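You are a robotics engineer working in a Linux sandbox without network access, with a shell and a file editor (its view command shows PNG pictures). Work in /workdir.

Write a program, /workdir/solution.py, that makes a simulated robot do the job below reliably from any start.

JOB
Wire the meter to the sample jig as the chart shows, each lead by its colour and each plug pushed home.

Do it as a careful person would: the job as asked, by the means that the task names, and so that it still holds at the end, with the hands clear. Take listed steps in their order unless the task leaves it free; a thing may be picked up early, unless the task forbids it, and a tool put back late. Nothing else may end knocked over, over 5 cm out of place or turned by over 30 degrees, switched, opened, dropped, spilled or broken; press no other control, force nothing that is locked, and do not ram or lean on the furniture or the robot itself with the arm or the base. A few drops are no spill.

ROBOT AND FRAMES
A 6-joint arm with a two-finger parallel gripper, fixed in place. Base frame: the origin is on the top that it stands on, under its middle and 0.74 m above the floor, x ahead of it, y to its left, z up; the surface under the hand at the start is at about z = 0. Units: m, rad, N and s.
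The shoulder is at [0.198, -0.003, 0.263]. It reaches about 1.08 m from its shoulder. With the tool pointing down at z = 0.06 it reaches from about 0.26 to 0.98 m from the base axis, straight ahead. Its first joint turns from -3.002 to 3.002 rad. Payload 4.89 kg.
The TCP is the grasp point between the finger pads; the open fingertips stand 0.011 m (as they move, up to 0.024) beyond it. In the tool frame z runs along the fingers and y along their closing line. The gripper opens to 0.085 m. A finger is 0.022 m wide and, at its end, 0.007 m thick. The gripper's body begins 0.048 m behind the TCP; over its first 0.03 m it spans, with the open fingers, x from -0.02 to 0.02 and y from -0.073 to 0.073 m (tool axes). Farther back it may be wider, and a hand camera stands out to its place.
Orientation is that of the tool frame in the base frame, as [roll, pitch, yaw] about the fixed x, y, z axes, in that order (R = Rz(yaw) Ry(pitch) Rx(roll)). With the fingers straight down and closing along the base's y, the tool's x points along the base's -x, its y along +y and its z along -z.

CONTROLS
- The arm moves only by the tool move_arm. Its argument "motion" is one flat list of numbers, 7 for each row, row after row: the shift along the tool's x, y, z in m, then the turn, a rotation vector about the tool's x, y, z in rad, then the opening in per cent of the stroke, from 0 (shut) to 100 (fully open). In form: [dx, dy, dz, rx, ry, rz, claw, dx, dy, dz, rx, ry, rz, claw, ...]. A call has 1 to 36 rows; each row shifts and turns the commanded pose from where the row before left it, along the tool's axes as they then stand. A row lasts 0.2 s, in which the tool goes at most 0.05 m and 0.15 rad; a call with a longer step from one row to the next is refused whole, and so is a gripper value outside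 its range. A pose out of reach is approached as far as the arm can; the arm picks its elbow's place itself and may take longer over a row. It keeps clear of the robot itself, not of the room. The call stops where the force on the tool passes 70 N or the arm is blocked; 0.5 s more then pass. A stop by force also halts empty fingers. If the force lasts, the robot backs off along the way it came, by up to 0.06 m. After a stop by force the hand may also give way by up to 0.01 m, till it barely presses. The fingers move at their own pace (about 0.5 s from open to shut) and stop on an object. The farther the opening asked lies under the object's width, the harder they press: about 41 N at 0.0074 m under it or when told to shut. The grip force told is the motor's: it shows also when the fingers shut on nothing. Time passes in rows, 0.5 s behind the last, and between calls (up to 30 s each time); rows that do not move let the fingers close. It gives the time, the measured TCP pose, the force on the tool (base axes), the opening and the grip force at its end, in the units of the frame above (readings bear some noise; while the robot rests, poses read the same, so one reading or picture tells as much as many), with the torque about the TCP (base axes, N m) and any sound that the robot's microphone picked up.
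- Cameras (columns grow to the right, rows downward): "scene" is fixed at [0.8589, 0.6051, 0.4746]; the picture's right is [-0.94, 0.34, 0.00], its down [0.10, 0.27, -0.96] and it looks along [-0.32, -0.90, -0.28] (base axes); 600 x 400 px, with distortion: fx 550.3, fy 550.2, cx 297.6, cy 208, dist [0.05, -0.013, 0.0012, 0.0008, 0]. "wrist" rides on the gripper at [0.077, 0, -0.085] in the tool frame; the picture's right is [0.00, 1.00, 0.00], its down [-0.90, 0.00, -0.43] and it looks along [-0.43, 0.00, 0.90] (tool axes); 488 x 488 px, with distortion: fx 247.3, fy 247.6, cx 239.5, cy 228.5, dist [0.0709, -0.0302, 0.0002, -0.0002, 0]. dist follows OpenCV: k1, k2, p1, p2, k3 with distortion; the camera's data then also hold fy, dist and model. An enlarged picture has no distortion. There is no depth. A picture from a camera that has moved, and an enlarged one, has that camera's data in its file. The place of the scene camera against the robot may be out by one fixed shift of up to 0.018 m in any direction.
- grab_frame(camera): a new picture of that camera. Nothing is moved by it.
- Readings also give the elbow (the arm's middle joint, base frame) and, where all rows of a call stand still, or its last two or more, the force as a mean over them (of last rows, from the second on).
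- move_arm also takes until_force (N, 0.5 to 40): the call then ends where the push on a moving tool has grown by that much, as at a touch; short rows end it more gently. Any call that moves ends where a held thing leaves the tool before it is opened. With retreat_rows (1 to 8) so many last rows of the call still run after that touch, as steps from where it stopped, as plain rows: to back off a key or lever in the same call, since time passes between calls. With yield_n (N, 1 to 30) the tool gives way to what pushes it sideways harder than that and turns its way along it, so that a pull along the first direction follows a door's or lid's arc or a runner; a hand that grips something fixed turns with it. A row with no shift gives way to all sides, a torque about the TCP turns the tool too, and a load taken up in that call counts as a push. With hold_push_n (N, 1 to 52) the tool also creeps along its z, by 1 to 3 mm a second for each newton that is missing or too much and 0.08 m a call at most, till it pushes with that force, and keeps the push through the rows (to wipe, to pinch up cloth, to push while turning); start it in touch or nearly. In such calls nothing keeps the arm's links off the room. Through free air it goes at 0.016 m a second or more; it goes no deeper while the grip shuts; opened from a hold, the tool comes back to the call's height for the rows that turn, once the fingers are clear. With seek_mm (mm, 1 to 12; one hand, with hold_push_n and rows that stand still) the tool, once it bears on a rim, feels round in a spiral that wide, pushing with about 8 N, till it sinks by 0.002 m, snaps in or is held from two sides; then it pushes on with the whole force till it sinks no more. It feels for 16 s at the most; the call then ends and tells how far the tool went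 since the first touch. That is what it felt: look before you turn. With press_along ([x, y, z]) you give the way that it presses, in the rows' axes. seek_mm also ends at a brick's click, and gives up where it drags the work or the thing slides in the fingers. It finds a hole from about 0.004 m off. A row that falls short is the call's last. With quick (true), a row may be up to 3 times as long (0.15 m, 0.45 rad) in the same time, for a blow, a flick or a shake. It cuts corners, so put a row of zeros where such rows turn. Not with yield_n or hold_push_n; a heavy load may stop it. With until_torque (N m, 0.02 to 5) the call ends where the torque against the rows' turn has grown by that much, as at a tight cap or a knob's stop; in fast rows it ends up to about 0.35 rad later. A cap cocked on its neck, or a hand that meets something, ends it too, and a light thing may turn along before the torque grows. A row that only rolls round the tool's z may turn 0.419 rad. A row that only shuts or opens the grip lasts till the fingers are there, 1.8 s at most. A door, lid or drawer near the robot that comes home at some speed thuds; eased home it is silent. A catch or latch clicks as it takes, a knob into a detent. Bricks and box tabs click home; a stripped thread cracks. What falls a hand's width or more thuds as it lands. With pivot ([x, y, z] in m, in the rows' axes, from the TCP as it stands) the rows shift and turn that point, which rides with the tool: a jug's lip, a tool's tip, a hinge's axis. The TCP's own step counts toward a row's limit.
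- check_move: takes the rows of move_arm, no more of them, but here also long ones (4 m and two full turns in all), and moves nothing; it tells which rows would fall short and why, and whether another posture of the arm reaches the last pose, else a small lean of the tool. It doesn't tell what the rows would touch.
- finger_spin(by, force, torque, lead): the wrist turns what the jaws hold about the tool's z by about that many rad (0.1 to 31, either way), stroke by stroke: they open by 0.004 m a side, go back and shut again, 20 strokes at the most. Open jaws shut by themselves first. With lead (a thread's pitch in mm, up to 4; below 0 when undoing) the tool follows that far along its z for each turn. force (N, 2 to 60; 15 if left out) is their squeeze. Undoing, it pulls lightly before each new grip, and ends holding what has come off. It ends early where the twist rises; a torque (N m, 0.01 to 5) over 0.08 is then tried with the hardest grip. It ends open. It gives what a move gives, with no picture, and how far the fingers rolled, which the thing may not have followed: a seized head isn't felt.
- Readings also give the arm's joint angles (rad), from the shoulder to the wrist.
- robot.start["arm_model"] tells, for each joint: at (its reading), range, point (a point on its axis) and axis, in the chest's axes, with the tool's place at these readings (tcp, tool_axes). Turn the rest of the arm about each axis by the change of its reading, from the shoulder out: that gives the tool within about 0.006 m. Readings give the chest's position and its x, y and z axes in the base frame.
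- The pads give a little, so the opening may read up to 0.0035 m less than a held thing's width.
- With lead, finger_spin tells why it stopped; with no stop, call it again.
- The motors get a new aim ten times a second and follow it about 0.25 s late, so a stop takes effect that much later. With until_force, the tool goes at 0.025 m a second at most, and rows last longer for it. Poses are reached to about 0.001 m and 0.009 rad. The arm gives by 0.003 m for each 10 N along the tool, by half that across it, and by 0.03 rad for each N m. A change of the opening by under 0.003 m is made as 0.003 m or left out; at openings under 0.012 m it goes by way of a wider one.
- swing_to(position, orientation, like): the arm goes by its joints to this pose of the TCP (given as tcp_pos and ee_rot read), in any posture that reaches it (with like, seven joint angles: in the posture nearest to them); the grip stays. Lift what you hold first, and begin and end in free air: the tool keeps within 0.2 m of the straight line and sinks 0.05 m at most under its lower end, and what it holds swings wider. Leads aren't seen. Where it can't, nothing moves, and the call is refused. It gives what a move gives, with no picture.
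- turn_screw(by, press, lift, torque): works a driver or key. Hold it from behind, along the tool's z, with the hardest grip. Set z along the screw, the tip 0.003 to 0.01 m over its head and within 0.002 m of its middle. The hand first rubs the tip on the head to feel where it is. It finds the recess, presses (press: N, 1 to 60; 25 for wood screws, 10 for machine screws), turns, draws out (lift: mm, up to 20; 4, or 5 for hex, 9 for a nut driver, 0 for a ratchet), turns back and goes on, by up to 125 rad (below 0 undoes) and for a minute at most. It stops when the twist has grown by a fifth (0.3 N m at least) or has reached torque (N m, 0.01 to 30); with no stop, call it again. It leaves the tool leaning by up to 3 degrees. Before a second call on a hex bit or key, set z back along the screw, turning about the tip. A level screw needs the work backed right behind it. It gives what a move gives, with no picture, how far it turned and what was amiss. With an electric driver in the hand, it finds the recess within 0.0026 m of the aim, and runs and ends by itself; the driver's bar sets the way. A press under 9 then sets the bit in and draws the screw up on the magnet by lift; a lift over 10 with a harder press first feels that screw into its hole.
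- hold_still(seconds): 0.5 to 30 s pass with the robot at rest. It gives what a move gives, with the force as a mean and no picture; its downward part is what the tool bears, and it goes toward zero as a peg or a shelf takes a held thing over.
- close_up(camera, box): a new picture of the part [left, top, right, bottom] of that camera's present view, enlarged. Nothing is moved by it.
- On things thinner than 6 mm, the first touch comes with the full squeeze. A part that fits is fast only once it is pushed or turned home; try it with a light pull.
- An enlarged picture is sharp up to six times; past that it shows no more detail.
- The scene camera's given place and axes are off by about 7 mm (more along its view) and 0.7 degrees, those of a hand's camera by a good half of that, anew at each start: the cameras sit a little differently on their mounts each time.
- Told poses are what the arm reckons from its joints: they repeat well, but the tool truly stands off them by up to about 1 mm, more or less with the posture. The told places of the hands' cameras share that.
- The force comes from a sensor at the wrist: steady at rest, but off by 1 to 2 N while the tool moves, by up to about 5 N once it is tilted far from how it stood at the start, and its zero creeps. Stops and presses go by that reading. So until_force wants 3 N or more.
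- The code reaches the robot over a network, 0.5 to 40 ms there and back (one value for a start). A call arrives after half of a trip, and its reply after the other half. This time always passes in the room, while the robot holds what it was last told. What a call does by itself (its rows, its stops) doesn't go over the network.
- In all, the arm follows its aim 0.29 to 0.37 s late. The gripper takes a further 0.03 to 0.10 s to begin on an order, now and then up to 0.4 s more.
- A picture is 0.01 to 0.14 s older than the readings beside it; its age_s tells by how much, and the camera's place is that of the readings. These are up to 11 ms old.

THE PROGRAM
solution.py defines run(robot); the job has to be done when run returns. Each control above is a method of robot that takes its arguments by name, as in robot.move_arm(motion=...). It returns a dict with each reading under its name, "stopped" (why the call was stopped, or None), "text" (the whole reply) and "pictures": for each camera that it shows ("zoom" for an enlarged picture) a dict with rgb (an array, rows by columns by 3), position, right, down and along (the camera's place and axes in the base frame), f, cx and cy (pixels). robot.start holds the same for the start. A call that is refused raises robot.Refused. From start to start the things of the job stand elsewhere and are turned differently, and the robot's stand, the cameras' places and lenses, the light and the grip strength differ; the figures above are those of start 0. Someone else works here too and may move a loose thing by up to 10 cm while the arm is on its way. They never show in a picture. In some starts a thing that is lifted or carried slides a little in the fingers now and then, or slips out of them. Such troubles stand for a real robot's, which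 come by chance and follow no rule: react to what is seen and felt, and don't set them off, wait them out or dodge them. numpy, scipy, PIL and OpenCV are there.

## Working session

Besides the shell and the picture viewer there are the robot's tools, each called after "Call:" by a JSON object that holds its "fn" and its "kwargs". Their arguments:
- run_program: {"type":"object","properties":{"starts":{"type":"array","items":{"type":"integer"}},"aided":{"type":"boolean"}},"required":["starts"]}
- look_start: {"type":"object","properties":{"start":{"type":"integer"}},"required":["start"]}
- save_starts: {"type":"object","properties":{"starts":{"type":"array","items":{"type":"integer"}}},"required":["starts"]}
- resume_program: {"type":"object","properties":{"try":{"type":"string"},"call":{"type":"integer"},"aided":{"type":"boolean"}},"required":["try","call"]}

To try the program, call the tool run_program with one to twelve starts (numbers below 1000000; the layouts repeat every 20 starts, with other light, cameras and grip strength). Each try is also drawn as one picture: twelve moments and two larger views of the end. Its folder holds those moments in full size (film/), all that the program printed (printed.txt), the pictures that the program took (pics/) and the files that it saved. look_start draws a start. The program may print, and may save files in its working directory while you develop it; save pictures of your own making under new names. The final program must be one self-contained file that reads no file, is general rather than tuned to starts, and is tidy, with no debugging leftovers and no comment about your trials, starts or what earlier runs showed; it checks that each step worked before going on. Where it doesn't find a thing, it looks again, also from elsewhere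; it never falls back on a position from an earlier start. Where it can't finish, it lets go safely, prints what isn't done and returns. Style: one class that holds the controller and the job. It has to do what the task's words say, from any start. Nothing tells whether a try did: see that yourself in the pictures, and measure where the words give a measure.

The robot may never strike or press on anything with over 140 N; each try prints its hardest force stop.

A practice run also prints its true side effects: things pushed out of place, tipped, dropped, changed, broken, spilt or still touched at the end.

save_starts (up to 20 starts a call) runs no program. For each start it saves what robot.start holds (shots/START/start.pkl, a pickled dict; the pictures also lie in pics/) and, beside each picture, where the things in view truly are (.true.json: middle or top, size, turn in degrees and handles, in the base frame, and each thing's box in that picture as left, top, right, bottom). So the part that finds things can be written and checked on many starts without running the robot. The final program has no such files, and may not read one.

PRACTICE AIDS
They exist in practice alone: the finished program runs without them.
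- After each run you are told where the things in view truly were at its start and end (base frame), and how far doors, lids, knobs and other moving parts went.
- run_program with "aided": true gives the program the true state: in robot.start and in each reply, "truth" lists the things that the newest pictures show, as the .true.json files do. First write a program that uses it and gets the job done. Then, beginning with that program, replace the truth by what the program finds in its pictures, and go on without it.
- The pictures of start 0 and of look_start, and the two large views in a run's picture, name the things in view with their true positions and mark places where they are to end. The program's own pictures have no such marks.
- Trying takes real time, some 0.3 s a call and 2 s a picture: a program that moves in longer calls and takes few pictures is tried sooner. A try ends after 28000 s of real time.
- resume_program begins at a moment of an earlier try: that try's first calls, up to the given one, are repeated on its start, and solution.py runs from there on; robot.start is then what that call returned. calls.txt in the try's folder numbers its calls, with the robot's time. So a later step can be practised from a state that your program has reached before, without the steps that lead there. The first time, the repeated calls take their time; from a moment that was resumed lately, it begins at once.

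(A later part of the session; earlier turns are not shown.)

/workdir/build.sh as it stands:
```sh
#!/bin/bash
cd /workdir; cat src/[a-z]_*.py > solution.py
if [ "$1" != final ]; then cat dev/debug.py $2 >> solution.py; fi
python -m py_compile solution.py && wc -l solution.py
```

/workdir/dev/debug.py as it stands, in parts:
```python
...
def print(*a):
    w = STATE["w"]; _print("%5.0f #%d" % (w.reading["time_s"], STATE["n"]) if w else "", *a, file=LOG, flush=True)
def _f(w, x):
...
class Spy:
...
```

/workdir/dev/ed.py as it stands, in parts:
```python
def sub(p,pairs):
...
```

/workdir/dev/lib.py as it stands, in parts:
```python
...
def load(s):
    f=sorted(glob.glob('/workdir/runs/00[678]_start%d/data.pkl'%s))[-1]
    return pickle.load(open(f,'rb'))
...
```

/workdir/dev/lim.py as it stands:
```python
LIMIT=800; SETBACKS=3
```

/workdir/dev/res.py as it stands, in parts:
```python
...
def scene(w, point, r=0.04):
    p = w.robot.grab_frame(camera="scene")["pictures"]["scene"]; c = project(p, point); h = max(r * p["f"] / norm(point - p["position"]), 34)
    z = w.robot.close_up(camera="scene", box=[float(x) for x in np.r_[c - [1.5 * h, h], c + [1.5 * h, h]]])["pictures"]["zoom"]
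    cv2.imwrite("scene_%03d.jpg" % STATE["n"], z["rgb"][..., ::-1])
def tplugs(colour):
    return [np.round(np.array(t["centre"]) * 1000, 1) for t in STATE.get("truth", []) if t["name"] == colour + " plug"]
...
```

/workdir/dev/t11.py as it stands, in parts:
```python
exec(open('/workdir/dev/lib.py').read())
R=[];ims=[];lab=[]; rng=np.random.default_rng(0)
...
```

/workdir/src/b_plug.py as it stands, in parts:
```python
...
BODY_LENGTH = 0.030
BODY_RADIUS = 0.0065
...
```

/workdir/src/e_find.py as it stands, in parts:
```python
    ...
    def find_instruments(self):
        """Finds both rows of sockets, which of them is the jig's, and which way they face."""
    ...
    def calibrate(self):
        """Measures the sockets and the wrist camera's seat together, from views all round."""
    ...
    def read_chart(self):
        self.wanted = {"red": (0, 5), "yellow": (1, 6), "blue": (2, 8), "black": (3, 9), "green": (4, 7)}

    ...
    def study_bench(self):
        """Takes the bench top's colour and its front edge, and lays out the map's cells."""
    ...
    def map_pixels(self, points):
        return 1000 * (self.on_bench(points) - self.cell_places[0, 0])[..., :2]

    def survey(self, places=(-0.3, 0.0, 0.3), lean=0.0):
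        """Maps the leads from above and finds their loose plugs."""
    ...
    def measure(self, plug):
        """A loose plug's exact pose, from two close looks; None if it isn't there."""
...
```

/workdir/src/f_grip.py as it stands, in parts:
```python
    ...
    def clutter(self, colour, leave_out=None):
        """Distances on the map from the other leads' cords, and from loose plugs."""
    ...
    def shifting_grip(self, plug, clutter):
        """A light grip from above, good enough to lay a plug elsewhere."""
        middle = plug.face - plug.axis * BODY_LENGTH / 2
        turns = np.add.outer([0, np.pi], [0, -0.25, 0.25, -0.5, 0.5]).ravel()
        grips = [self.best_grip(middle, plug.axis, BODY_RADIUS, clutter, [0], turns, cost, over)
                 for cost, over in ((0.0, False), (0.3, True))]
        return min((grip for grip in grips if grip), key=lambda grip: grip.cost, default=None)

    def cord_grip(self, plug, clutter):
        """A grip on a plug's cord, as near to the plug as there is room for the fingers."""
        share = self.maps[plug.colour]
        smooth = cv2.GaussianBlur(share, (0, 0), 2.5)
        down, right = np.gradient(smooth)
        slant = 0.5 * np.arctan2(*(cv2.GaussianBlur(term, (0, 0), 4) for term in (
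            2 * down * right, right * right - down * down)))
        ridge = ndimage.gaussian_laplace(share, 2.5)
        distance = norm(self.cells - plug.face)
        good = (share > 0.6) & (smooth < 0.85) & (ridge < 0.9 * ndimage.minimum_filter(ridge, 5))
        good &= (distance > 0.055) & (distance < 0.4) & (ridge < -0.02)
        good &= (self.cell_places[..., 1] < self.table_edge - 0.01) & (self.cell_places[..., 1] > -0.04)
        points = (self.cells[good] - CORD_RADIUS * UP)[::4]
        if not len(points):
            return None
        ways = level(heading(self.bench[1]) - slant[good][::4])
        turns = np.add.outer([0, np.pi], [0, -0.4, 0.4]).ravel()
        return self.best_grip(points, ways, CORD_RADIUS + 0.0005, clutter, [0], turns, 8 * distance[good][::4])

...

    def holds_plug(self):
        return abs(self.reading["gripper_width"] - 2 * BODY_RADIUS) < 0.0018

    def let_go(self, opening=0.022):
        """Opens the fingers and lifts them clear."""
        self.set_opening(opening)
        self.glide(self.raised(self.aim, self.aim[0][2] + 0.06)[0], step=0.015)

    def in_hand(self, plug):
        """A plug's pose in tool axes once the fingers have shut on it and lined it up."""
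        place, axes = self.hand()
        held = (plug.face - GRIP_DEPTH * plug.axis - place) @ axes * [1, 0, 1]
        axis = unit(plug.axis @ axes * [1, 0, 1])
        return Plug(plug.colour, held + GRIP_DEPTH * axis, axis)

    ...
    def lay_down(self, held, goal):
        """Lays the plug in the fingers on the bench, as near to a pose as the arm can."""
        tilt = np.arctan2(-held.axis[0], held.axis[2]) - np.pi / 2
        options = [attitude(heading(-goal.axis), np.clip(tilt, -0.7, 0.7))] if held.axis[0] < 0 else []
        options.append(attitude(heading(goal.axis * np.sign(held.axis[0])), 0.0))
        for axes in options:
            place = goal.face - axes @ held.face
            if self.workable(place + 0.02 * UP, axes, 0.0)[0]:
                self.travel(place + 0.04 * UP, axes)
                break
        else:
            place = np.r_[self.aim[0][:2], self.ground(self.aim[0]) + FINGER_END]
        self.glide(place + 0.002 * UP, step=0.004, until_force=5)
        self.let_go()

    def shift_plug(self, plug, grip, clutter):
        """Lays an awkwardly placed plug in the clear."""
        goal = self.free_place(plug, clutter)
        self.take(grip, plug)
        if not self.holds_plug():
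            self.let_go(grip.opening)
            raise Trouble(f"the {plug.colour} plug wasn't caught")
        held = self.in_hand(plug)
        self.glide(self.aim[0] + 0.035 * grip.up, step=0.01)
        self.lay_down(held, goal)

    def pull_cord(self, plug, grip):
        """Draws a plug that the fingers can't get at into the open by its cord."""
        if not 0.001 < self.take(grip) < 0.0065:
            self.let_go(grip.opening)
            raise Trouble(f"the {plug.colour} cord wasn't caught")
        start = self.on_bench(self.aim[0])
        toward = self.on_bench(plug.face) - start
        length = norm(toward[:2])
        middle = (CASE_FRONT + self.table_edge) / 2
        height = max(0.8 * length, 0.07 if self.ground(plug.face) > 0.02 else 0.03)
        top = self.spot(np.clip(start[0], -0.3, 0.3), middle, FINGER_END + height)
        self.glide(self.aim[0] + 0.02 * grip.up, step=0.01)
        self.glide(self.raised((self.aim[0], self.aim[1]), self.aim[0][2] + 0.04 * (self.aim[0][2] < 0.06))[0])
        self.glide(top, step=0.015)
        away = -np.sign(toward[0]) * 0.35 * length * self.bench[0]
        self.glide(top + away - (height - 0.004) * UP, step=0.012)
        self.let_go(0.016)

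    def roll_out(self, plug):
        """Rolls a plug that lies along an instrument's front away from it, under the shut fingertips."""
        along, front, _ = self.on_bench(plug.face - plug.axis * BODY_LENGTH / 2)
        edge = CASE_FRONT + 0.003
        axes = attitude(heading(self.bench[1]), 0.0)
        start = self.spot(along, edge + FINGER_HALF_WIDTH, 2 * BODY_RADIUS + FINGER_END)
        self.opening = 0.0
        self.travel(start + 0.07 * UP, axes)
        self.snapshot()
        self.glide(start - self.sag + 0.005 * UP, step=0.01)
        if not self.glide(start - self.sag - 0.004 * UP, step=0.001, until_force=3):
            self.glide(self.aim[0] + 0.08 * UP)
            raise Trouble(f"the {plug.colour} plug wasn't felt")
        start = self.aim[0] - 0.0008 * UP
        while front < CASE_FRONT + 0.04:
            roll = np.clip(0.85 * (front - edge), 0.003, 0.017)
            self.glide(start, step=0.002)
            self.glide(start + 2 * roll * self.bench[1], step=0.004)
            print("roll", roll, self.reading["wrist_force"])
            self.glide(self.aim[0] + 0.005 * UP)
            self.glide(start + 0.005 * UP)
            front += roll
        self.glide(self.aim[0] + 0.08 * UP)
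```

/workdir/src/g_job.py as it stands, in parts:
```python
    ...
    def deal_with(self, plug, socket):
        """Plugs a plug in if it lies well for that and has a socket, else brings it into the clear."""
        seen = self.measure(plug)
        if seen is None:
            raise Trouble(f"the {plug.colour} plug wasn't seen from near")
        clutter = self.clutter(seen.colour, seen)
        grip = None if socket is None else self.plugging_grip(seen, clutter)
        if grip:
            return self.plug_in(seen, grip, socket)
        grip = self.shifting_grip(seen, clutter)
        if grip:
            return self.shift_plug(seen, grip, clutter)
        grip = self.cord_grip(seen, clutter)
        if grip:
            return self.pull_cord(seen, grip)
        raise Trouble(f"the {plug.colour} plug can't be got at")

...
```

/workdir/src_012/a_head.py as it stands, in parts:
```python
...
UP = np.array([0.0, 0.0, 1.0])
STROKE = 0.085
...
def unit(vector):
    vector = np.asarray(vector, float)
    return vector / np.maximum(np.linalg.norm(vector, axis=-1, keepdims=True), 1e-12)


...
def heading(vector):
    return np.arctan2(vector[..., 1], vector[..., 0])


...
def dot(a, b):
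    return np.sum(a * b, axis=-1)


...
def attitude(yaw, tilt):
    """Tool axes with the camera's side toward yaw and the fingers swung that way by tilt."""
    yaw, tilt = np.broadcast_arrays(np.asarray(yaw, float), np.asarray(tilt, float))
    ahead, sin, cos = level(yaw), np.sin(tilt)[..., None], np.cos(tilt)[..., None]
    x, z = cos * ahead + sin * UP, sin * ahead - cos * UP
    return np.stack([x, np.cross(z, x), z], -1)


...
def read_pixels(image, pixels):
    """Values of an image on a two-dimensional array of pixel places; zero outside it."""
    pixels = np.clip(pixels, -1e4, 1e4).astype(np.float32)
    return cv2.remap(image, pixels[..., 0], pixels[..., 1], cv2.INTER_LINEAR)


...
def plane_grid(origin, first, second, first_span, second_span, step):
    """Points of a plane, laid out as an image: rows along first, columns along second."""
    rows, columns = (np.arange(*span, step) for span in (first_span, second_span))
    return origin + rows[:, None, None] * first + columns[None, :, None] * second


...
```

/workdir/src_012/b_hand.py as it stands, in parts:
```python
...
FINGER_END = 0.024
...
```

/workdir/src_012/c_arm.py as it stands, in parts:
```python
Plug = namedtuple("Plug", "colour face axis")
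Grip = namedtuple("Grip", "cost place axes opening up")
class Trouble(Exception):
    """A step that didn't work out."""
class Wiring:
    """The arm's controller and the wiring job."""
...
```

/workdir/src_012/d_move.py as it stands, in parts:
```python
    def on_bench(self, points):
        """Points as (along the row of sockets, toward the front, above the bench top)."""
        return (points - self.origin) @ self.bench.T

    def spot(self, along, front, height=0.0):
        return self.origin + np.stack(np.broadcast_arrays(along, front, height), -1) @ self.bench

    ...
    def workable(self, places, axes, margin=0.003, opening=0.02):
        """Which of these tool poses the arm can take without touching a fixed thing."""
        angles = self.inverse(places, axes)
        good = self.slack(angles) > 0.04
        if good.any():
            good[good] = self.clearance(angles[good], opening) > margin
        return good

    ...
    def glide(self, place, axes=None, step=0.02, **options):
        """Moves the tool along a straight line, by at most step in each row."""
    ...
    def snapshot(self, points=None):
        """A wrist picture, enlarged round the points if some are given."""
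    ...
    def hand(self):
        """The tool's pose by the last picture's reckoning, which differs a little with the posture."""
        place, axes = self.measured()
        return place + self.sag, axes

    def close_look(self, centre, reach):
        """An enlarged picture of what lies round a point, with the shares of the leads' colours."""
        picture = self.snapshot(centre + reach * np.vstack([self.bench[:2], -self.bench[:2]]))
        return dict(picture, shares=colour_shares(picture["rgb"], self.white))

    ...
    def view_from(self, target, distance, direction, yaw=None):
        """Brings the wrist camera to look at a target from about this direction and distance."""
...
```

```bash
cd /workdir && cat > /tmp/e.py <<'EOF'
import sys; sys.path.insert(0,'/workdir/dev')
from ed import sub
sub('src/f_grip.py',[
(("\n    def roll_out(",None),""),
("    def cord_grip(",'''    def endwise_grip(self, plug, clutter):
        """A grip on both ends of a plug's body, over its pin and its sleeve, for one that lies close by a wall."""
        middle = plug.face - plug.axis * BODY_LENGTH / 2
        aside = unit(np.cross(UP, plug.axis))
        opening = BODY_LENGTH + 0.007
        for offset in sorted(np.arange(-0.008, 0.0081, 0.001), key=abs):
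            place = middle + offset * aside + (FINGER_END + 0.001) * UP
            marks = plane_grid(place, aside, plug.axis, (-0.011, 0.012), (-0.026, 0.027), 0.002)
            if read_pixels(clutter[1], self.map_pixels(marks)).min() > 0:
                for way in sorted((aside, -aside), key=lambda way: -dot(way, self.bench[1])):
                    axes = attitude(heading(way), 0.0)
                    if self.workable([place, place + 0.05 * UP], [axes] * 2, 0.0015, opening).all():
                        return Grip(1.0, place, axes, opening, UP)
        return None

    def cord_grip('''),
('''    def holds_plug(self):
        return abs(self.reading["gripper_width"] - 2 * BODY_RADIUS) < 0.0018
''','''    def holds_plug(self, width=2 * BODY_RADIUS):
        return abs(self.reading["gripper_width"] - width) < 0.0018
'''),
('''    def let_go(self, opening=0.022):
        """Opens the fingers and lifts them clear."""
        self.set_opening(opening)
''','''    def let_go(self):
        """Opens the fingers and lifts them clear."""
        self.set_opening(min(max(self.reading["gripper_width"] + 0.009, 0.016), STROKE))
'''),
('''        place, axes = self.hand()
        held = (plug.face''','''        place, axes = self.hand()
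        if self.holds_plug(BODY_LENGTH):
            return Plug(plug.colour, (plug.face - place) @ axes, plug.axis @ axes)
        held = (plug.face'''),
('''if held.axis[0] < 0 else []
        options.append(attitude(heading(goal.axis * np.sign(held.axis[0])), 0.0))
''','''if held.axis[0] < -0.5 else []
        options.append(attitude(heading(goal.axis) + heading(held.axis), 0.0))
'''),
('''        if not self.holds_plug():
            self.let_go(grip.opening)
            raise Trouble(f"the {plug.colour} plug wasn't caught")
        held = self.in_hand(plug)
        self.glide(self.aim[0] + 0.035''','''        if not self.holds_plug() and not self.holds_plug(BODY_LENGTH):
            raise Trouble(f"the {plug.colour} plug wasn't caught")
        held = self.in_hand(plug)
        self.glide(self.aim[0] + 0.035'''),
('''            self.let_go(grip.opening)
            raise Trouble(f"the {plug.colour} cord''','''            raise Trouble(f"the {plug.colour} cord'''),
("self.let_go(0.016)","self.let_go()"),
])
sub('src/g_job.py',[("            self.let_go(grip.opening)\n",""),
("grip = self.shifting_grip(seen, clutter)\n","grip = self.shifting_grip(seen, clutter) or self.endwise_grip(seen, clutter)\n")])
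EOF
python /tmp/e.py
cat > dev/x2.py <<'EOF'
def experiment(robot):
    w = STATE["w"] = Wiring(Spy(robot)); w.find_instruments(); w.calibrate(); w.read_chart(); w.study_bench(); w.survey()
    p = min((p for p in sum(w.plugs.values(), []) if abs(w.on_bench(p.face)[0]) < 0.27), key=lambda p: w.on_bench(p.face)[1])
    p = w.measure(p); c = w.clutter(p.colour, p); g = w.endwise_grip(p, c); print(_f(w, g))
    so = w.set_opening
    def set_opening(o):
        print("before", w.reading["wrist_force"], np.round(w.on_bench(w.aim[0]) * 1000, 1)); so(o); w.close_look(w.aim[0], 0.04); print("opening", o, w.reading["gripper_width"], w.reading["wrist_force"], tplugs(p.colour))
    w.set_opening = set_opening
    w.shift_plug(p, g, c); w.survey()
EOF
./build.sh dev "dev/lim.py dev/res.py dev/x2.py"
```

```text
1410 solution.py
```

Call:
{"fn": "run_program", "kwargs": {"starts": [0,1,7,11,16], "aided": true}}

```text
start 0: the program ran to its end; ended at 87 s after 62 calls; force stops 0; side effects: none; picture: runs/019_start0/film.png
truly, at the start (base frame, m): red lead middle [0.548, -0.596, 0.003]; red plug middle [0.549, -0.864, 0.007], turned -9.0 degrees; red plug middle [0.546, -0.328, 0.007], turned -135.0 degrees; yellow lead middle [0.572, -0.501, 0.003]; yellow plug middle [0.573, -0.769, 0.006], turned 0.0 degrees; yellow plug middle [0.571, -0.233, 0.006], turned -179.0 degrees; blue lead middle [0.436, -0.404, 0.003]; blue plug middle [0.48, -0.659, 0.006], turned -7.0 degrees; blue plug middle [0.4, -0.144, 0.006], turned -172.0 degrees; black lead middle [0.454, -0.494, 0.004]; black plug middle [0.446, -0.759, 0.006], turned 180.0 degrees; black plug middle [0.461, -0.229, 0.006], turned 6.0 degrees; green lead middle [0.391, -0.533, 0.003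]; green plug middle [0.401, -0.801, 0.007], turned -174.0 degrees; green plug middle [0.382, -0.265, 0.007], turned -3.0 degrees; wiring chart middle [0.066, -0.514, 0.133], turned 91.0 degrees
truly, at the end (base frame, m): red lead middle [0.548, -0.596, 0.003]; red plug middle [0.549, -0.864, 0.007], turned -9.0 degrees; red plug middle [0.546, -0.328, 0.007], turned -135.0 degrees; yellow lead middle [0.572, -0.501, 0.003]; yellow plug middle [0.573, -0.769, 0.006], turned 0.0 degrees; yellow plug middle [0.571, -0.233, 0.006], turned -179.0 degrees; blue lead middle [0.436, -0.404, 0.003]; blue plug middle [0.481, -0.66, 0.007], turned 178.0 degrees; blue plug middle [0.401, -0.144, 0.007], turned -4.0 degrees; black lead middle [0.455, -0.494, 0.004]; black plug middle [0.446, -0.759, 0.006], turned 180.0 degrees; black plug middle [0.461, -0.229, 0.007], turned 6.0 degrees; green lead middle [0.442, -0.518, 0.004]; green plug middle [0.4, -0.782, 0.007], turned 175.0 degrees; green plug middle [0.5, -0.257, 0.006], turned -5.0 degrees

start 1: the program ran to its end; ended at 86 s after 62 calls; force stops 0; side effects: none; picture: runs/019_start1/film.png
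truly, at the start (base frame, m): red lead middle [0.607, -0.458, 0.003]; red plug middle [0.596, -0.726, 0.007], turned -11.0 degrees; red plug middle [0.619, -0.19, 0.007], turned -118.0 degrees; yellow lead middle [0.433, -0.557, 0.003]; yellow plug middle [0.431, -0.825, 0.006], turned -1.0 degrees; yellow plug middle [0.434, -0.289, 0.006], turned 179.0 degrees; blue lead middle [0.537, -0.452, 0.003]; blue plug middle [0.541, -0.72, 0.006], turned 0.0 degrees; blue plug middle [0.533, -0.184, 0.006], turned -179.0 degrees; black lead middle [0.444, -0.354, 0.003]; black plug middle [0.471, -0.621, 0.007], turned -164.0 degrees; black plug middle [0.415, -0.088, 0.007], turned -171.0 degrees; green lead middle [0.479, -0.457, 0.003]; green plug middle [0.498, -0.724, 0.007], turned -172.0 degrees; green plug middle [0.458, -0.19, 0.007], turned -116.0 degrees; wiring chart middle [0.126, -0.354, 0.133], turned 92.0 degrees
truly, at the end (base frame, m): red lead middle [0.607, -0.458, 0.003]; red plug middle [0.596, -0.726, 0.007], turned -11.0 degrees; red plug middle [0.619, -0.19, 0.007], turned -118.0 degrees; yellow lead middle [0.459, -0.544, 0.004]; yellow plug middle [0.431, -0.81, 0.007], turned -2.0 degrees; yellow plug middle [0.494, -0.28, 0.006], turned 180.0 degrees; blue lead middle [0.537, -0.452, 0.003]; blue plug middle [0.541, -0.72, 0.006], turned 0.0 degrees; blue plug middle [0.533, -0.184, 0.006], turned -179.0 degrees; black lead middle [0.444, -0.354, 0.003]; black plug middle [0.471, -0.621, 0.007], turned -162.0 degrees; black plug middle [0.415, -0.088, 0.007], turned -171.0 degrees; green lead middle [0.479, -0.457, 0.003]; green plug middle [0.498, -0.724, 0.007], turned -172.0 degrees; green plug middle [0.458, -0.19, 0.007], turned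 -125.0 degrees

start 7: the program ran to its end; ended at 88 s after 62 calls; force stops 0; side effects: none; picture: runs/019_start7/film.png
truly, at the start (base frame, m): red lead middle [0.51, -0.405, 0.003]; red plug middle [0.511, -0.673, 0.007], turned -8.0 degrees; red plug middle [0.51, -0.137, 0.007], turned -115.0 degrees; yellow lead middle [0.456, -0.452, 0.003]; yellow plug middle [0.457, -0.72, 0.006], turned 0.0 degrees; yellow plug middle [0.453, -0.184, 0.006], turned -179.0 degrees; blue lead middle [0.34, -0.343, 0.003]; blue plug middle [0.335, -0.611, 0.006], turned -2.0 degrees; blue plug middle [0.344, -0.075, 0.006], turned 180.0 degrees; black lead middle [0.39, -0.469, 0.003]; black plug middle [0.395, -0.737, 0.007], turned -172.0 degrees; black plug middle [0.384, -0.201, 0.007], turned -176.0 degrees; green lead middle [0.372, -0.554, 0.003]; green plug middle [0.39, -0.821, 0.007], turned -173.0 degrees; green plug middle [0.353, -0.286, 0.007], turned -35.0 degrees; wiring chart middle [-0.031, -0.478, 0.133], turned 96.0 degrees
truly, at the end (base frame, m): red lead middle [0.51, -0.405, 0.003]; red plug middle [0.511, -0.673, 0.007], turned -8.0 degrees; red plug middle [0.51, -0.137, 0.007], turned -115.0 degrees; yellow lead middle [0.456, -0.452, 0.003]; yellow plug middle [0.457, -0.72, 0.006], turned 0.0 degrees; yellow plug middle [0.453, -0.184, 0.006], turned -179.0 degrees; blue lead middle [0.37, -0.359, 0.004]; blue plug middle [0.421, -0.619, 0.006], turned 1.0 degrees; blue plug middle [0.343, -0.096, 0.007], turned 178.0 degrees; black lead middle [0.39, -0.469, 0.003]; black plug middle [0.395, -0.737, 0.007], turned -172.0 degrees; black plug middle [0.384, -0.201, 0.007], turned -175.0 degrees; green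 lead middle [0.372, -0.554, 0.003]; green plug middle [0.39, -0.821, 0.007], turned -173.0 degrees; green plug middle [0.353, -0.286, 0.007], turned -1.0 degrees

start 11: the program ran to its end; ended at 88 s after 62 calls; force stops 0; side effects: none; picture: runs/019_start11/film.png
truly, at the start (base frame, m): red lead middle [0.502, -0.448, 0.003]; red plug middle [0.491, -0.715, 0.007], turned -25.0 degrees; red plug middle [0.513, -0.18, 0.007], turned -68.0 degrees; yellow lead middle [0.514, -0.6, 0.003]; yellow plug middle [0.503, -0.868, 0.006], turned -3.0 degrees; yellow plug middle [0.525, -0.332, 0.006], turned 178.0 degrees; blue lead middle [0.455, -0.522, 0.003]; blue plug middle [0.475, -0.789, 0.006], turned 4.0 degrees; blue plug middle [0.435, -0.255, 0.006], turned -175.0 degrees; black lead middle [0.388, -0.495, 0.003]; black plug middle [0.39, -0.763, 0.007], turned -173.0 degrees; black plug middle [0.385, -0.227, 0.007], turned -176.0 degrees; green lead middle [0.346, -0.572, 0.003]; green plug middle [0.353, -0.84, 0.007], turned -175.0 degrees; green plug middle [0.338, -0.304, 0.007], turned -34.0 degrees; wiring chart middle [0.014, -0.555, 0.133], turned 89.0 degrees
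truly, at the end (base frame, m): red lead middle [0.502, -0.448, 0.003]; red plug middle [0.491, -0.715, 0.007], turned -25.0 degrees; red plug middle [0.513, -0.18, 0.007], turned -68.0 degrees; yellow lead middle [0.514, -0.6, 0.003]; yellow plug middle [0.503, -0.868, 0.006], turned -3.0 degrees; yellow plug middle [0.525, -0.332, 0.006], turned 178.0 degrees; blue lead middle [0.455, -0.522, 0.003]; blue plug middle [0.476, -0.789, 0.007], turned 0.0 degrees; blue plug middle [0.436, -0.254, 0.007], turned -160.0 degrees; black lead middle [0.389, -0.495, 0.003]; black plug middle [0.39, -0.763, 0.007], turned -142.0 degrees; black plug middle [0.385, -0.227, 0.007], turned -177.0 degrees; green lead middle [0.411, -0.506, 0.005]; green plug middle [0.355, -0.764, 0.007], turned 175.0 degrees; green plug middle [0.474, -0.247, 0.006], turned -3.0 degrees

start 16: the program ran to its end; ended at 88 s after 62 calls; force stops 0; side effects: none; picture: runs/019_start16/film.png
truly, at the start (base frame, m): red lead middle [0.613, -0.476, 0.003]; red plug middle [0.605, -0.744, 0.007], turned -10.0 degrees; red plug middle [0.62, -0.208, 0.007], turned -117.0 degrees; yellow lead middle [0.511, -0.342, 0.004]; yellow plug middle [0.555, -0.605, 0.006], turned 6.0 degrees; yellow plug middle [0.477, -0.078, 0.006], turned -172.0 degrees; blue lead middle [0.433, -0.358, 0.003]; blue plug middle [0.432, -0.626, 0.006], turned -1.0 degrees; blue plug middle [0.433, -0.09, 0.006], turned -179.0 degrees; black lead middle [0.517, -0.422, 0.003]; black plug middle [0.507, -0.68, 0.007], turned -171.0 degrees; black plug middle [0.532, -0.171, 0.007], turned 20.0 degrees; green lead middle [0.468, -0.556, 0.003]; green plug middle [0.489, -0.823, 0.007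], turned -172.0 degrees; green plug middle [0.447, -0.289, 0.007], turned -4.0 degrees
truly, at the end (base frame, m): red lead middle [0.613, -0.476, 0.003]; red plug middle [0.605, -0.744, 0.007], turned -10.0 degrees; red plug middle [0.62, -0.208, 0.007], turned -117.0 degrees; yellow lead middle [0.511, -0.342, 0.004]; yellow plug middle [0.557, -0.605, 0.006], turned -173.0 degrees; yellow plug middle [0.479, -0.078, 0.007], turned 6.0 degrees; blue lead middle [0.494, -0.43, 0.005]; blue plug middle [0.547, -0.69, 0.006], turned -179.0 degrees; blue plug middle [0.44, -0.168, 0.007], turned 6.0 degrees; black lead middle [0.516, -0.422, 0.003]; black plug middle [0.507, -0.68, 0.007], turned -161.0 degrees; black plug middle [0.532, -0.17, 0.007], turned 18.0 degrees; green lead middle [0.471, -0.556, 0.003]; green plug middle [0.489, -0.823, 0.007], turned -171.0 degrees; green plug middle [0.475, -0.288, 0.007], turned -8.0 degrees
```

```bash
cd /workdir && for s in 0 1 7 11 16; do echo == $s; cat runs/019_start$s/log.txt | cut -c1-220; done
```

```text
== 0
   45 #34 survey {'red': (2, 0), 'yel': (2, 0), 'blu': (2, 1), 'bla': (2, 0), 'gre': (2, 0)}
   53 #40 measure green([246  52   6] h-1 p0) m0.70
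   53 #40 grip(c1.00 [232  60  32] o37.0)
   53 #40 > shift_plug (green([246  52   6] h-1 p0), grip(c1.00 [232  60  32] o37.0), [..])
   53 #40 free_place green([254 170   6] h0 p0) 
   64 #45 before [-0.3, 0.0, 1.0] [232.8  60.5  31.5]
   65 #47 opening 0.0 0.0301 [-0.2, 0.8, 4.6] [array([ 401., -801.,    7.]), array([ 382., -265.,    7.])]
   65 #47 take 0.0301 
   65 #47 in_hand held(green f=[ -7.8 -15.2  26.5] tilt=-11.8) 
   66 #48 > lay_down (held(green f=[ -7.8 -15.2  26.5] tilt=-11.8), green([254 170   6] h0 p0))
   71 #50 before [-0.5, 0.3, 0.4] [239.3 177.8  35. ]
   72 #52 opening 0.039099999999999996 0.0396 [-0.4, 0.2, 0.6] [array([ 400., -782.,    7.]), array([ 500., -257.,    6.])]
   87 #62 survey {'red': (2, 0), 'yel': (2, 0), 'blu': (2, 1), 'bla': (2, 1), 'gre': (2, 0)}
== 1
   45 #34 survey {'red': (2, 0), 'yel': (2, 0), 'blu': (2, 0), 'bla': (2, 0), 'gre': (2, 0)}
   52 #40 measure yellow([173  54   6] h0 p0) m0.63
   52 #40 grip(c1.00 [158  60  32] o37.0)
   52 #40 > shift_plug (yellow([173  54   6] h0 p0), grip(c1.00 [158  60  32] o37.0), [..])
   52 #40 free_place yellow([181 115   6] h0 p0) 
   63 #45 before [0.0, 0.2, 0.4] [158.2  61.5  31.9]
   64 #47 opening 0.0 0.03 [0.2, 0.3, 3.1] [array([ 431., -825.,    6.]), array([ 434., -289.,    7.])]
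   64 #47 take 0.03 
   64 #47 in_hand held(yellow f=[ -5.9 -15.   26.7] tilt=106.7) 
   65 #48 > lay_down (held(yellow f=[ -5.9 -15.   26.7] tilt=106.7), yellow([181 115   6] h0 p0))
   70 #50 before [0.0, 0.5, 0.4] [166.2 120.9  35.2]
   70 #52 opening 0.039 0.0388 [-0.1, 0.3, -0.6] [array([ 431., -810.,    7.]), array([ 494., -280.,    6.])]
   86 #62 survey {'red': (2, 0), 'yel': (2, 0), 'blu': (2, 0), 'bla': (2, 1), 'gre': (2, 1)}
== 7
   45 #34 survey {'red': (2, 0), 'yel': (2, 0), 'blu': (2, 0), 'bla': (2, 0), 'gre': (2, 0)}
   54 #40 measure blue([-172   55    6] h-178 p0) m0.72
   54 #40 grip(c1.00 [-158   60   32] o37.0)
   54 #40 > shift_plug (blue([-172   55    6] h-178 p0), grip(c1.00 [-158   60   32] o37.0), [..])
   54 #40 free_place blue([-180  140    6] h-180 p0) 
   64 #45 before [0.1, -0.8, 2.5] [-159.1   59.2   31.6]
   66 #47 opening 0.0 0.0299 [-0.1, 0.8, 7.7] [array([ 335., -612.,    7.]), array([344., -75.,   7.])]
   66 #47 take 0.0299 
   66 #47 in_hand held(blue f=[-4.6 14.7 27.3] tilt=-161.2) 
   67 #48 > lay_down (held(blue f=[-4.6 14.7 27.3] tilt=-161.2), blue([-180  140    6] h-180 p0))
   71 #50 before [-1.0, -0.8, 3.6] [-165.8  144.6   35.8]
   72 #52 opening 0.0389 0.0384 [0.9, -1.5, 0.8] [array([ 421., -619.,    6.]), array([343., -96.,   7.])]
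   88 #62 survey {'red': (2, 0), 'yel': (2, 0), 'blu': (2, 0), 'bla': (2, 1), 'gre': (2, 1)}
== 11
   46 #34 survey {'red': (2, 0), 'yel': (2, 0), 'blu': (2, 0), 'bla': (2, 0), 'gre': (2, 0)}
   53 #40 measure green([208  58   6] h-1 p0) m0.71
   53 #40 grip(c1.00 [193  60  32] o37.0)
   53 #40 > shift_plug (green([208  58   6] h-1 p0), grip(c1.00 [193  60  32] o37.0), [..])
   53 #40 free_place green([264 195   6] h0 p0) 
   64 #45 before [0.1, 0.4, 4.1] [192.1  61.7  31.6]
   65 #47 opening 0.0 0.03 [-0.4, 0.7, 5.9] [array([ 353., -840.,    7.]), array([ 338., -304.,    7.])]
   65 #47 take 0.03 
   65 #47 in_hand held(green f=[ -1.6 -15.   28.1] tilt=-156.0) 
   67 #48 > lay_down (held(green f=[ -1.6 -15.   28.1] tilt=-156.0), green([264 195   6] h0 p0))
   71 #50 before [-0.1, -0.2, 1.1] [248.7 196.7  36.6]
   72 #52 opening 0.039 0.0389 [0.1, -0.7, 0.5] [array([ 355., -764.,    7.]), array([ 474., -247.,    6.])]
   88 #62 survey {'red': (2, 0), 'yel': (2, 0), 'blu': (2, 1), 'bla': (2, 1), 'gre': (2, 0)}
== 16
   45 #34 survey {'red': (2, 0), 'yel': (2, 0), 'blu': (2, 0), 'bla': (2, 1), 'gre': (2, 0)}
   54 #40 measure blue([-188   52    6] h-179 p0) m0.71
   54 #40 grip(c1.00 [-173   60   32] o37.0)
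   54 #40 > shift_plug (blue([-188   52    6] h-179 p0), grip(c1.00 [-173   60   32] o37.0), [..])
   54 #40 free_place blue([-252  165    6] h-180 p0) 
   64 #45 before [-0.8, 0.1, 0.9] [-175.1   60.6   31.4]
   65 #47 opening 0.0 0.03 [-0.3, 0.6, 4.9] [array([ 433., -627.,    7.]), array([433., -91.,   6.])]
   65 #47 take 0.03 
   65 #47 in_hand held(blue f=[-7.5 14.9 27. ] tilt=107.0) 
   67 #48 > lay_down (held(blue f=[-7.5 14.9 27. ] tilt=107.0), blue([-252  165    6] h-180 p0))
   71 #50 before [-0.8, -0.6, 0.3] [-237.5  172.5   35.5]
   72 #52 opening 0.039 0.0389 [-0.9, -0.4, 0.5] [array([ 547., -690.,    6.]), array([ 440., -168.,    7.])]
   88 #62 survey {'red': (2, 0), 'yel': (2, 0), 'blu': (2, 0), 'bla': (2, 1), 'gre': (2, 1)}
```

View /workdir/shots/0/pics/000_scene.png

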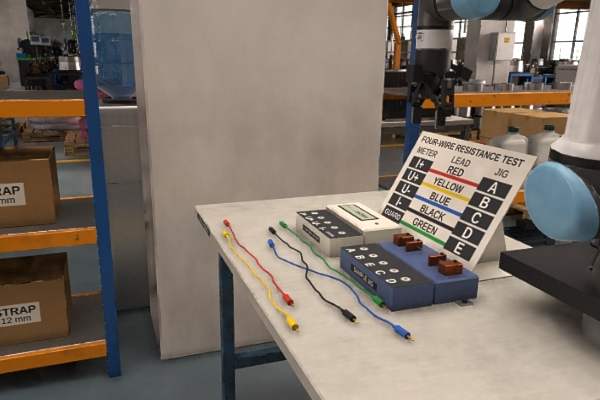

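```bash
cd /workdir && ls runs/002_start0/pics runs/003_start15/pics | head -80; cat dev/lib.py; python - <<'EOF'
import json,glob
for s in range(20):
    for f in glob.glob(f'/workdir/shots/{s}/pics/*scene.true.json'):
        t=json.load(open(f)); t=t if isinstance(t,list) else list(t.values())[0]
        print(s,[ {k:v for k,v in x.items() if k!='box'} for x in t if 'chart' in x['name']])
EOF
```

```text
runs/002_start0/pics:
000_scene.json
000_scene.png
000_wrist.json
000_wrist.png
003_wrist.json
003_wrist.png
004_zoom.json
004_zoom.png
007_wrist.json
007_wrist.png
008_zoom.json
008_zoom.png
010_wrist.json
010_wrist.png
012_wrist.json
012_wrist.png
013_zoom.json
013_zoom.png
014_zoom.json
014_zoom.png
015_zoom.json
015_zoom.png

runs/003_start15/pics:
000_scene.json
000_scene.png
000_wrist.json
000_wrist.png
006_wrist.json
006_wrist.png
007_zoom.json
007_zoom.png
010_wrist.json
010_wrist.png
011_zoom.json
011_zoom.png
015_wrist.json
015_wrist.png
016_zoom.json
016_zoom.png
020_wrist.json
020_wrist.png
021_zoom.json
021_zoom.png
024_wrist.json
024_wrist.png
025_zoom.json
025_zoom.png
029_wrist.json
029_wrist.png
030_zoom.json
030_zoom.png
033_wrist.json
033_wrist.png
034_zoom.json
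034_zoom.png
038_wrist.json
038_wrist.png
039_zoom.json
039_zoom.png
import pickle,glob,types,sys,os,time
for _f in sorted(glob.glob('/workdir/src/[ab]*.py')): exec(open(_f).read())
np.set_printoptions(precision=4,suppress=True,linewidth=200)
def mont(ims,n,out,labels=None):
    h=max(i.shape[0] for i in ims); w=max(i.shape[1] for i in ims); L=[]
    for k,i in enumerate(ims):
        c=np.zeros((h,w,3),np.uint8); c[:i.shape[0],:i.shape[1]]=i[...,::-1] if i.ndim==3 else i[...,None]
        if labels: cv2.putText(c,str(labels[k]),(4,16),0,0.55,(255,0,255),2)
        L.append(c)
    while len(L)%n: L.append(np.zeros((h,w,3),np.uint8))
    cv2.imwrite(out,np.vstack([np.hstack(L[k:k+n]) for k in range(0,len(L),n)]))
def load(s):
    f=sorted(glob.glob('/workdir/runs/00[678]_start%d/data.pkl'%s))[-1]
    return pickle.load(open(f,'rb'))
def calibrated(s):
    D=load(s); cal,S=pickle.load(open('/workdir/dev/cal.pkl','rb'))[s][0]
    f=lambda p,pose: remounted(p,pose[1],cal)
    D['S']=S; u=unit(S[9]-S[0]); D['bench']=np.array([u,np.cross(u,UP),UP]); D['origin']=S.mean(0)*[1,1,0]
    for k in ('cal','map'): D[k]=[(c[0],f(c[1],c[0]),f(c[2],c[0])) for c in D[k]]
    D['plug']=[(t,[f(p,pose) for pose,p in L]) for t,L in D['plug']]
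    return D
def whiteof(D):
    o,B=D['origin'],D['bench']; pic=D['map'][1][1]
    G=plane_grid(o,B[1],B[0],(0.07,0.22),(-0.3,0.3),0.002)
    return np.median(read_pixels(pic['rgb'],project(pic,G)).reshape(-1,3),0)
def true_plug(T,t):
    L=[x for x in T if x['name']==t['name'].split()[0]+' lead'][0]
    c=np.array(t['centre']); K=np.array(L['corners']); k=K[norm(K-c).argmin()]
    a=unit(c-k) if t['tilt']>30 else -UP
    return c+0.012*a,a
def draw(pic,face,axis,im=None):
    im=pic['rgb'].copy() if im is None else im
    for p in project(pic,outline(face,axis,pic['position'],0)): cv2.circle(im,tuple(np.round(p*16).astype(int)),20,(255,0,255),-1,cv2.LINE_AA,4)
    p=project(pic,face+axis*PIN_LENGTH); cv2.circle(im,tuple(np.round(p*16).astype(int)),30,(0,255,255),-1,cv2.LINE_AA,4)
    return im
def crop(pic,im,X,r=0.04,size=200):
    p=project(pic,X); h=r*pic['f']/np.dot(X-pic['position'],pic['along']); k=size/2/h
    return cv2.warpAffine(im,np.array([[k,0,size/2-k*p[0]],[0,k,size/2-k*p[1]]]),(size,size),flags=cv2.INTER_AREA)Traceback (most recent call last):
  File "<stdin>", line 5, in <module>
TypeError: 'float' object is not iterable
```

```bash
cd /workdir && python - <<'EOF'
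import json,glob
for s in range(20):
    for f in glob.glob(f'/workdir/shots/{s}/pics/*scene.true.json'):
        t=json.load(open(f)); t=t if isinstance(t,list) else [v for v in t.values() if isinstance(v,list)][0]
        print(s,[ {k:v for k,v in x.items() if k!='box'} for x in t if 'chart' in x['name']])
EOF
cat > dev/x3.py <<'EOF'
def experiment(robot):
    w = STATE["w"] = Wiring(Spy(robot)); w.find_instruments(); w.calibrate(); w.study_bench()
    D = dict(sockets=w.sockets, white=w.white, origin=w.origin, bench=w.bench)
    D["panels"] = []
    for k in (2, 7):
        t = w.sockets[k] + 0.015 * w.bench[1]
        print(w.view_from(t, 0.26, UP, heading(-w.bench[1])))
        D["panels"].append(w.snapshot(t + 0.12 * np.outer([-1, 1], w.bench[0])))
    D["chart"] = []
    for u in (0.0,):
        t = w.spot(u, -0.27, 0.13)
        print(w.view_from(t, 0.42, UP + 1.0 * w.bench[1], heading(-w.bench[1])))
        D["chart"].append((w.snapshot(), w.snapshot(t + 0.3 * np.outer([-1, 1], w.bench[0]))))
    pickle.dump(D, open("chart.pkl", "wb"))
EOF
./build.sh dev "dev/lim.py dev/res.py dev/x3.py"
```

```text
0 [{'name': 'wiring chart', 'centre': [0.066, -0.514, 0.133], 'size': [0.42, 0.193, 0.265], 'yaw': 91.0, 'tilt': 0, 'foot_top_z': [0.0, 0.265]}]
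1 [{'name': 'wiring chart', 'centre': [0.126, -0.354, 0.133], 'size': [0.42, 0.193, 0.265], 'yaw': 92.0, 'tilt': 0, 'foot_top_z': [0.0, 0.265]}]
2 [{'name': 'wiring chart', 'centre': [0.084, -0.481, 0.133], 'size': [0.42, 0.193, 0.265], 'yaw': 83.0, 'tilt': 0, 'foot_top_z': [0.0, 0.265]}]
3 []
4 []
5 [{'name': 'wiring chart', 'centre': [0.066, -0.542, 0.133], 'size': [0.42, 0.193, 0.265], 'yaw': 92.0, 'tilt': 0, 'foot_top_z': [0.0, 0.265]}]
6 []
7 [{'name': 'wiring chart', 'centre': [-0.031, -0.478, 0.133], 'size': [0.42, 0.193, 0.265], 'yaw': 96.0, 'tilt': 0, 'foot_top_z': [0.0, 0.265]}]
8 []
9 [{'name': 'wiring chart', 'centre': [0.011, -0.489, 0.133], 'size': [0.42, 0.193, 0.265], 'yaw': 99.0, 'tilt': 0, 'foot_top_z': [0.0, 0.265]}]
10 [{'name': 'wiring chart', 'centre': [-0.077, -0.543, 0.133], 'size': [0.42, 0.193, 0.265], 'yaw': 68.0, 'tilt': 0, 'foot_top_z': [0.0, 0.265]}]
11 [{'name': 'wiring chart', 'centre': [0.014, -0.555, 0.133], 'size': [0.42, 0.193, 0.265], 'yaw': 89.0, 'tilt': 0, 'foot_top_z': [0.0, 0.265]}]
12 []
13 [{'name': 'wiring chart', 'centre': [0.013, -0.493, 0.133], 'size': [0.42, 0.193, 0.265], 'yaw': 95.0, 'tilt': 0, 'foot_top_z': [0.0, 0.265]}]
14 []
15 []
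16 []
17 [{'name': 'wiring chart', 'centre': [0.024, -0.435, 0.133], 'size': [0.42, 0.193, 0.265], 'yaw': 86.0, 'tilt': 0, 'foot_top_z': [0.0, 0.265]}]
18 [{'name': 'wiring chart', 'centre': [0.006, -0.468, 0.133], 'size': [0.42, 0.193, 0.265], 'yaw': 81.0, 'tilt': 0, 'foot_top_z': [0.0, 0.265]}]
19 [{'name': 'wiring chart', 'centre': [0.389, -0.309, 0.133], 'size': [0.42, 0.193, 0.265], 'yaw': 132.0, 'tilt': 0, 'foot_top_z': [0.0, 0.265]}]
1415 solution.py
```

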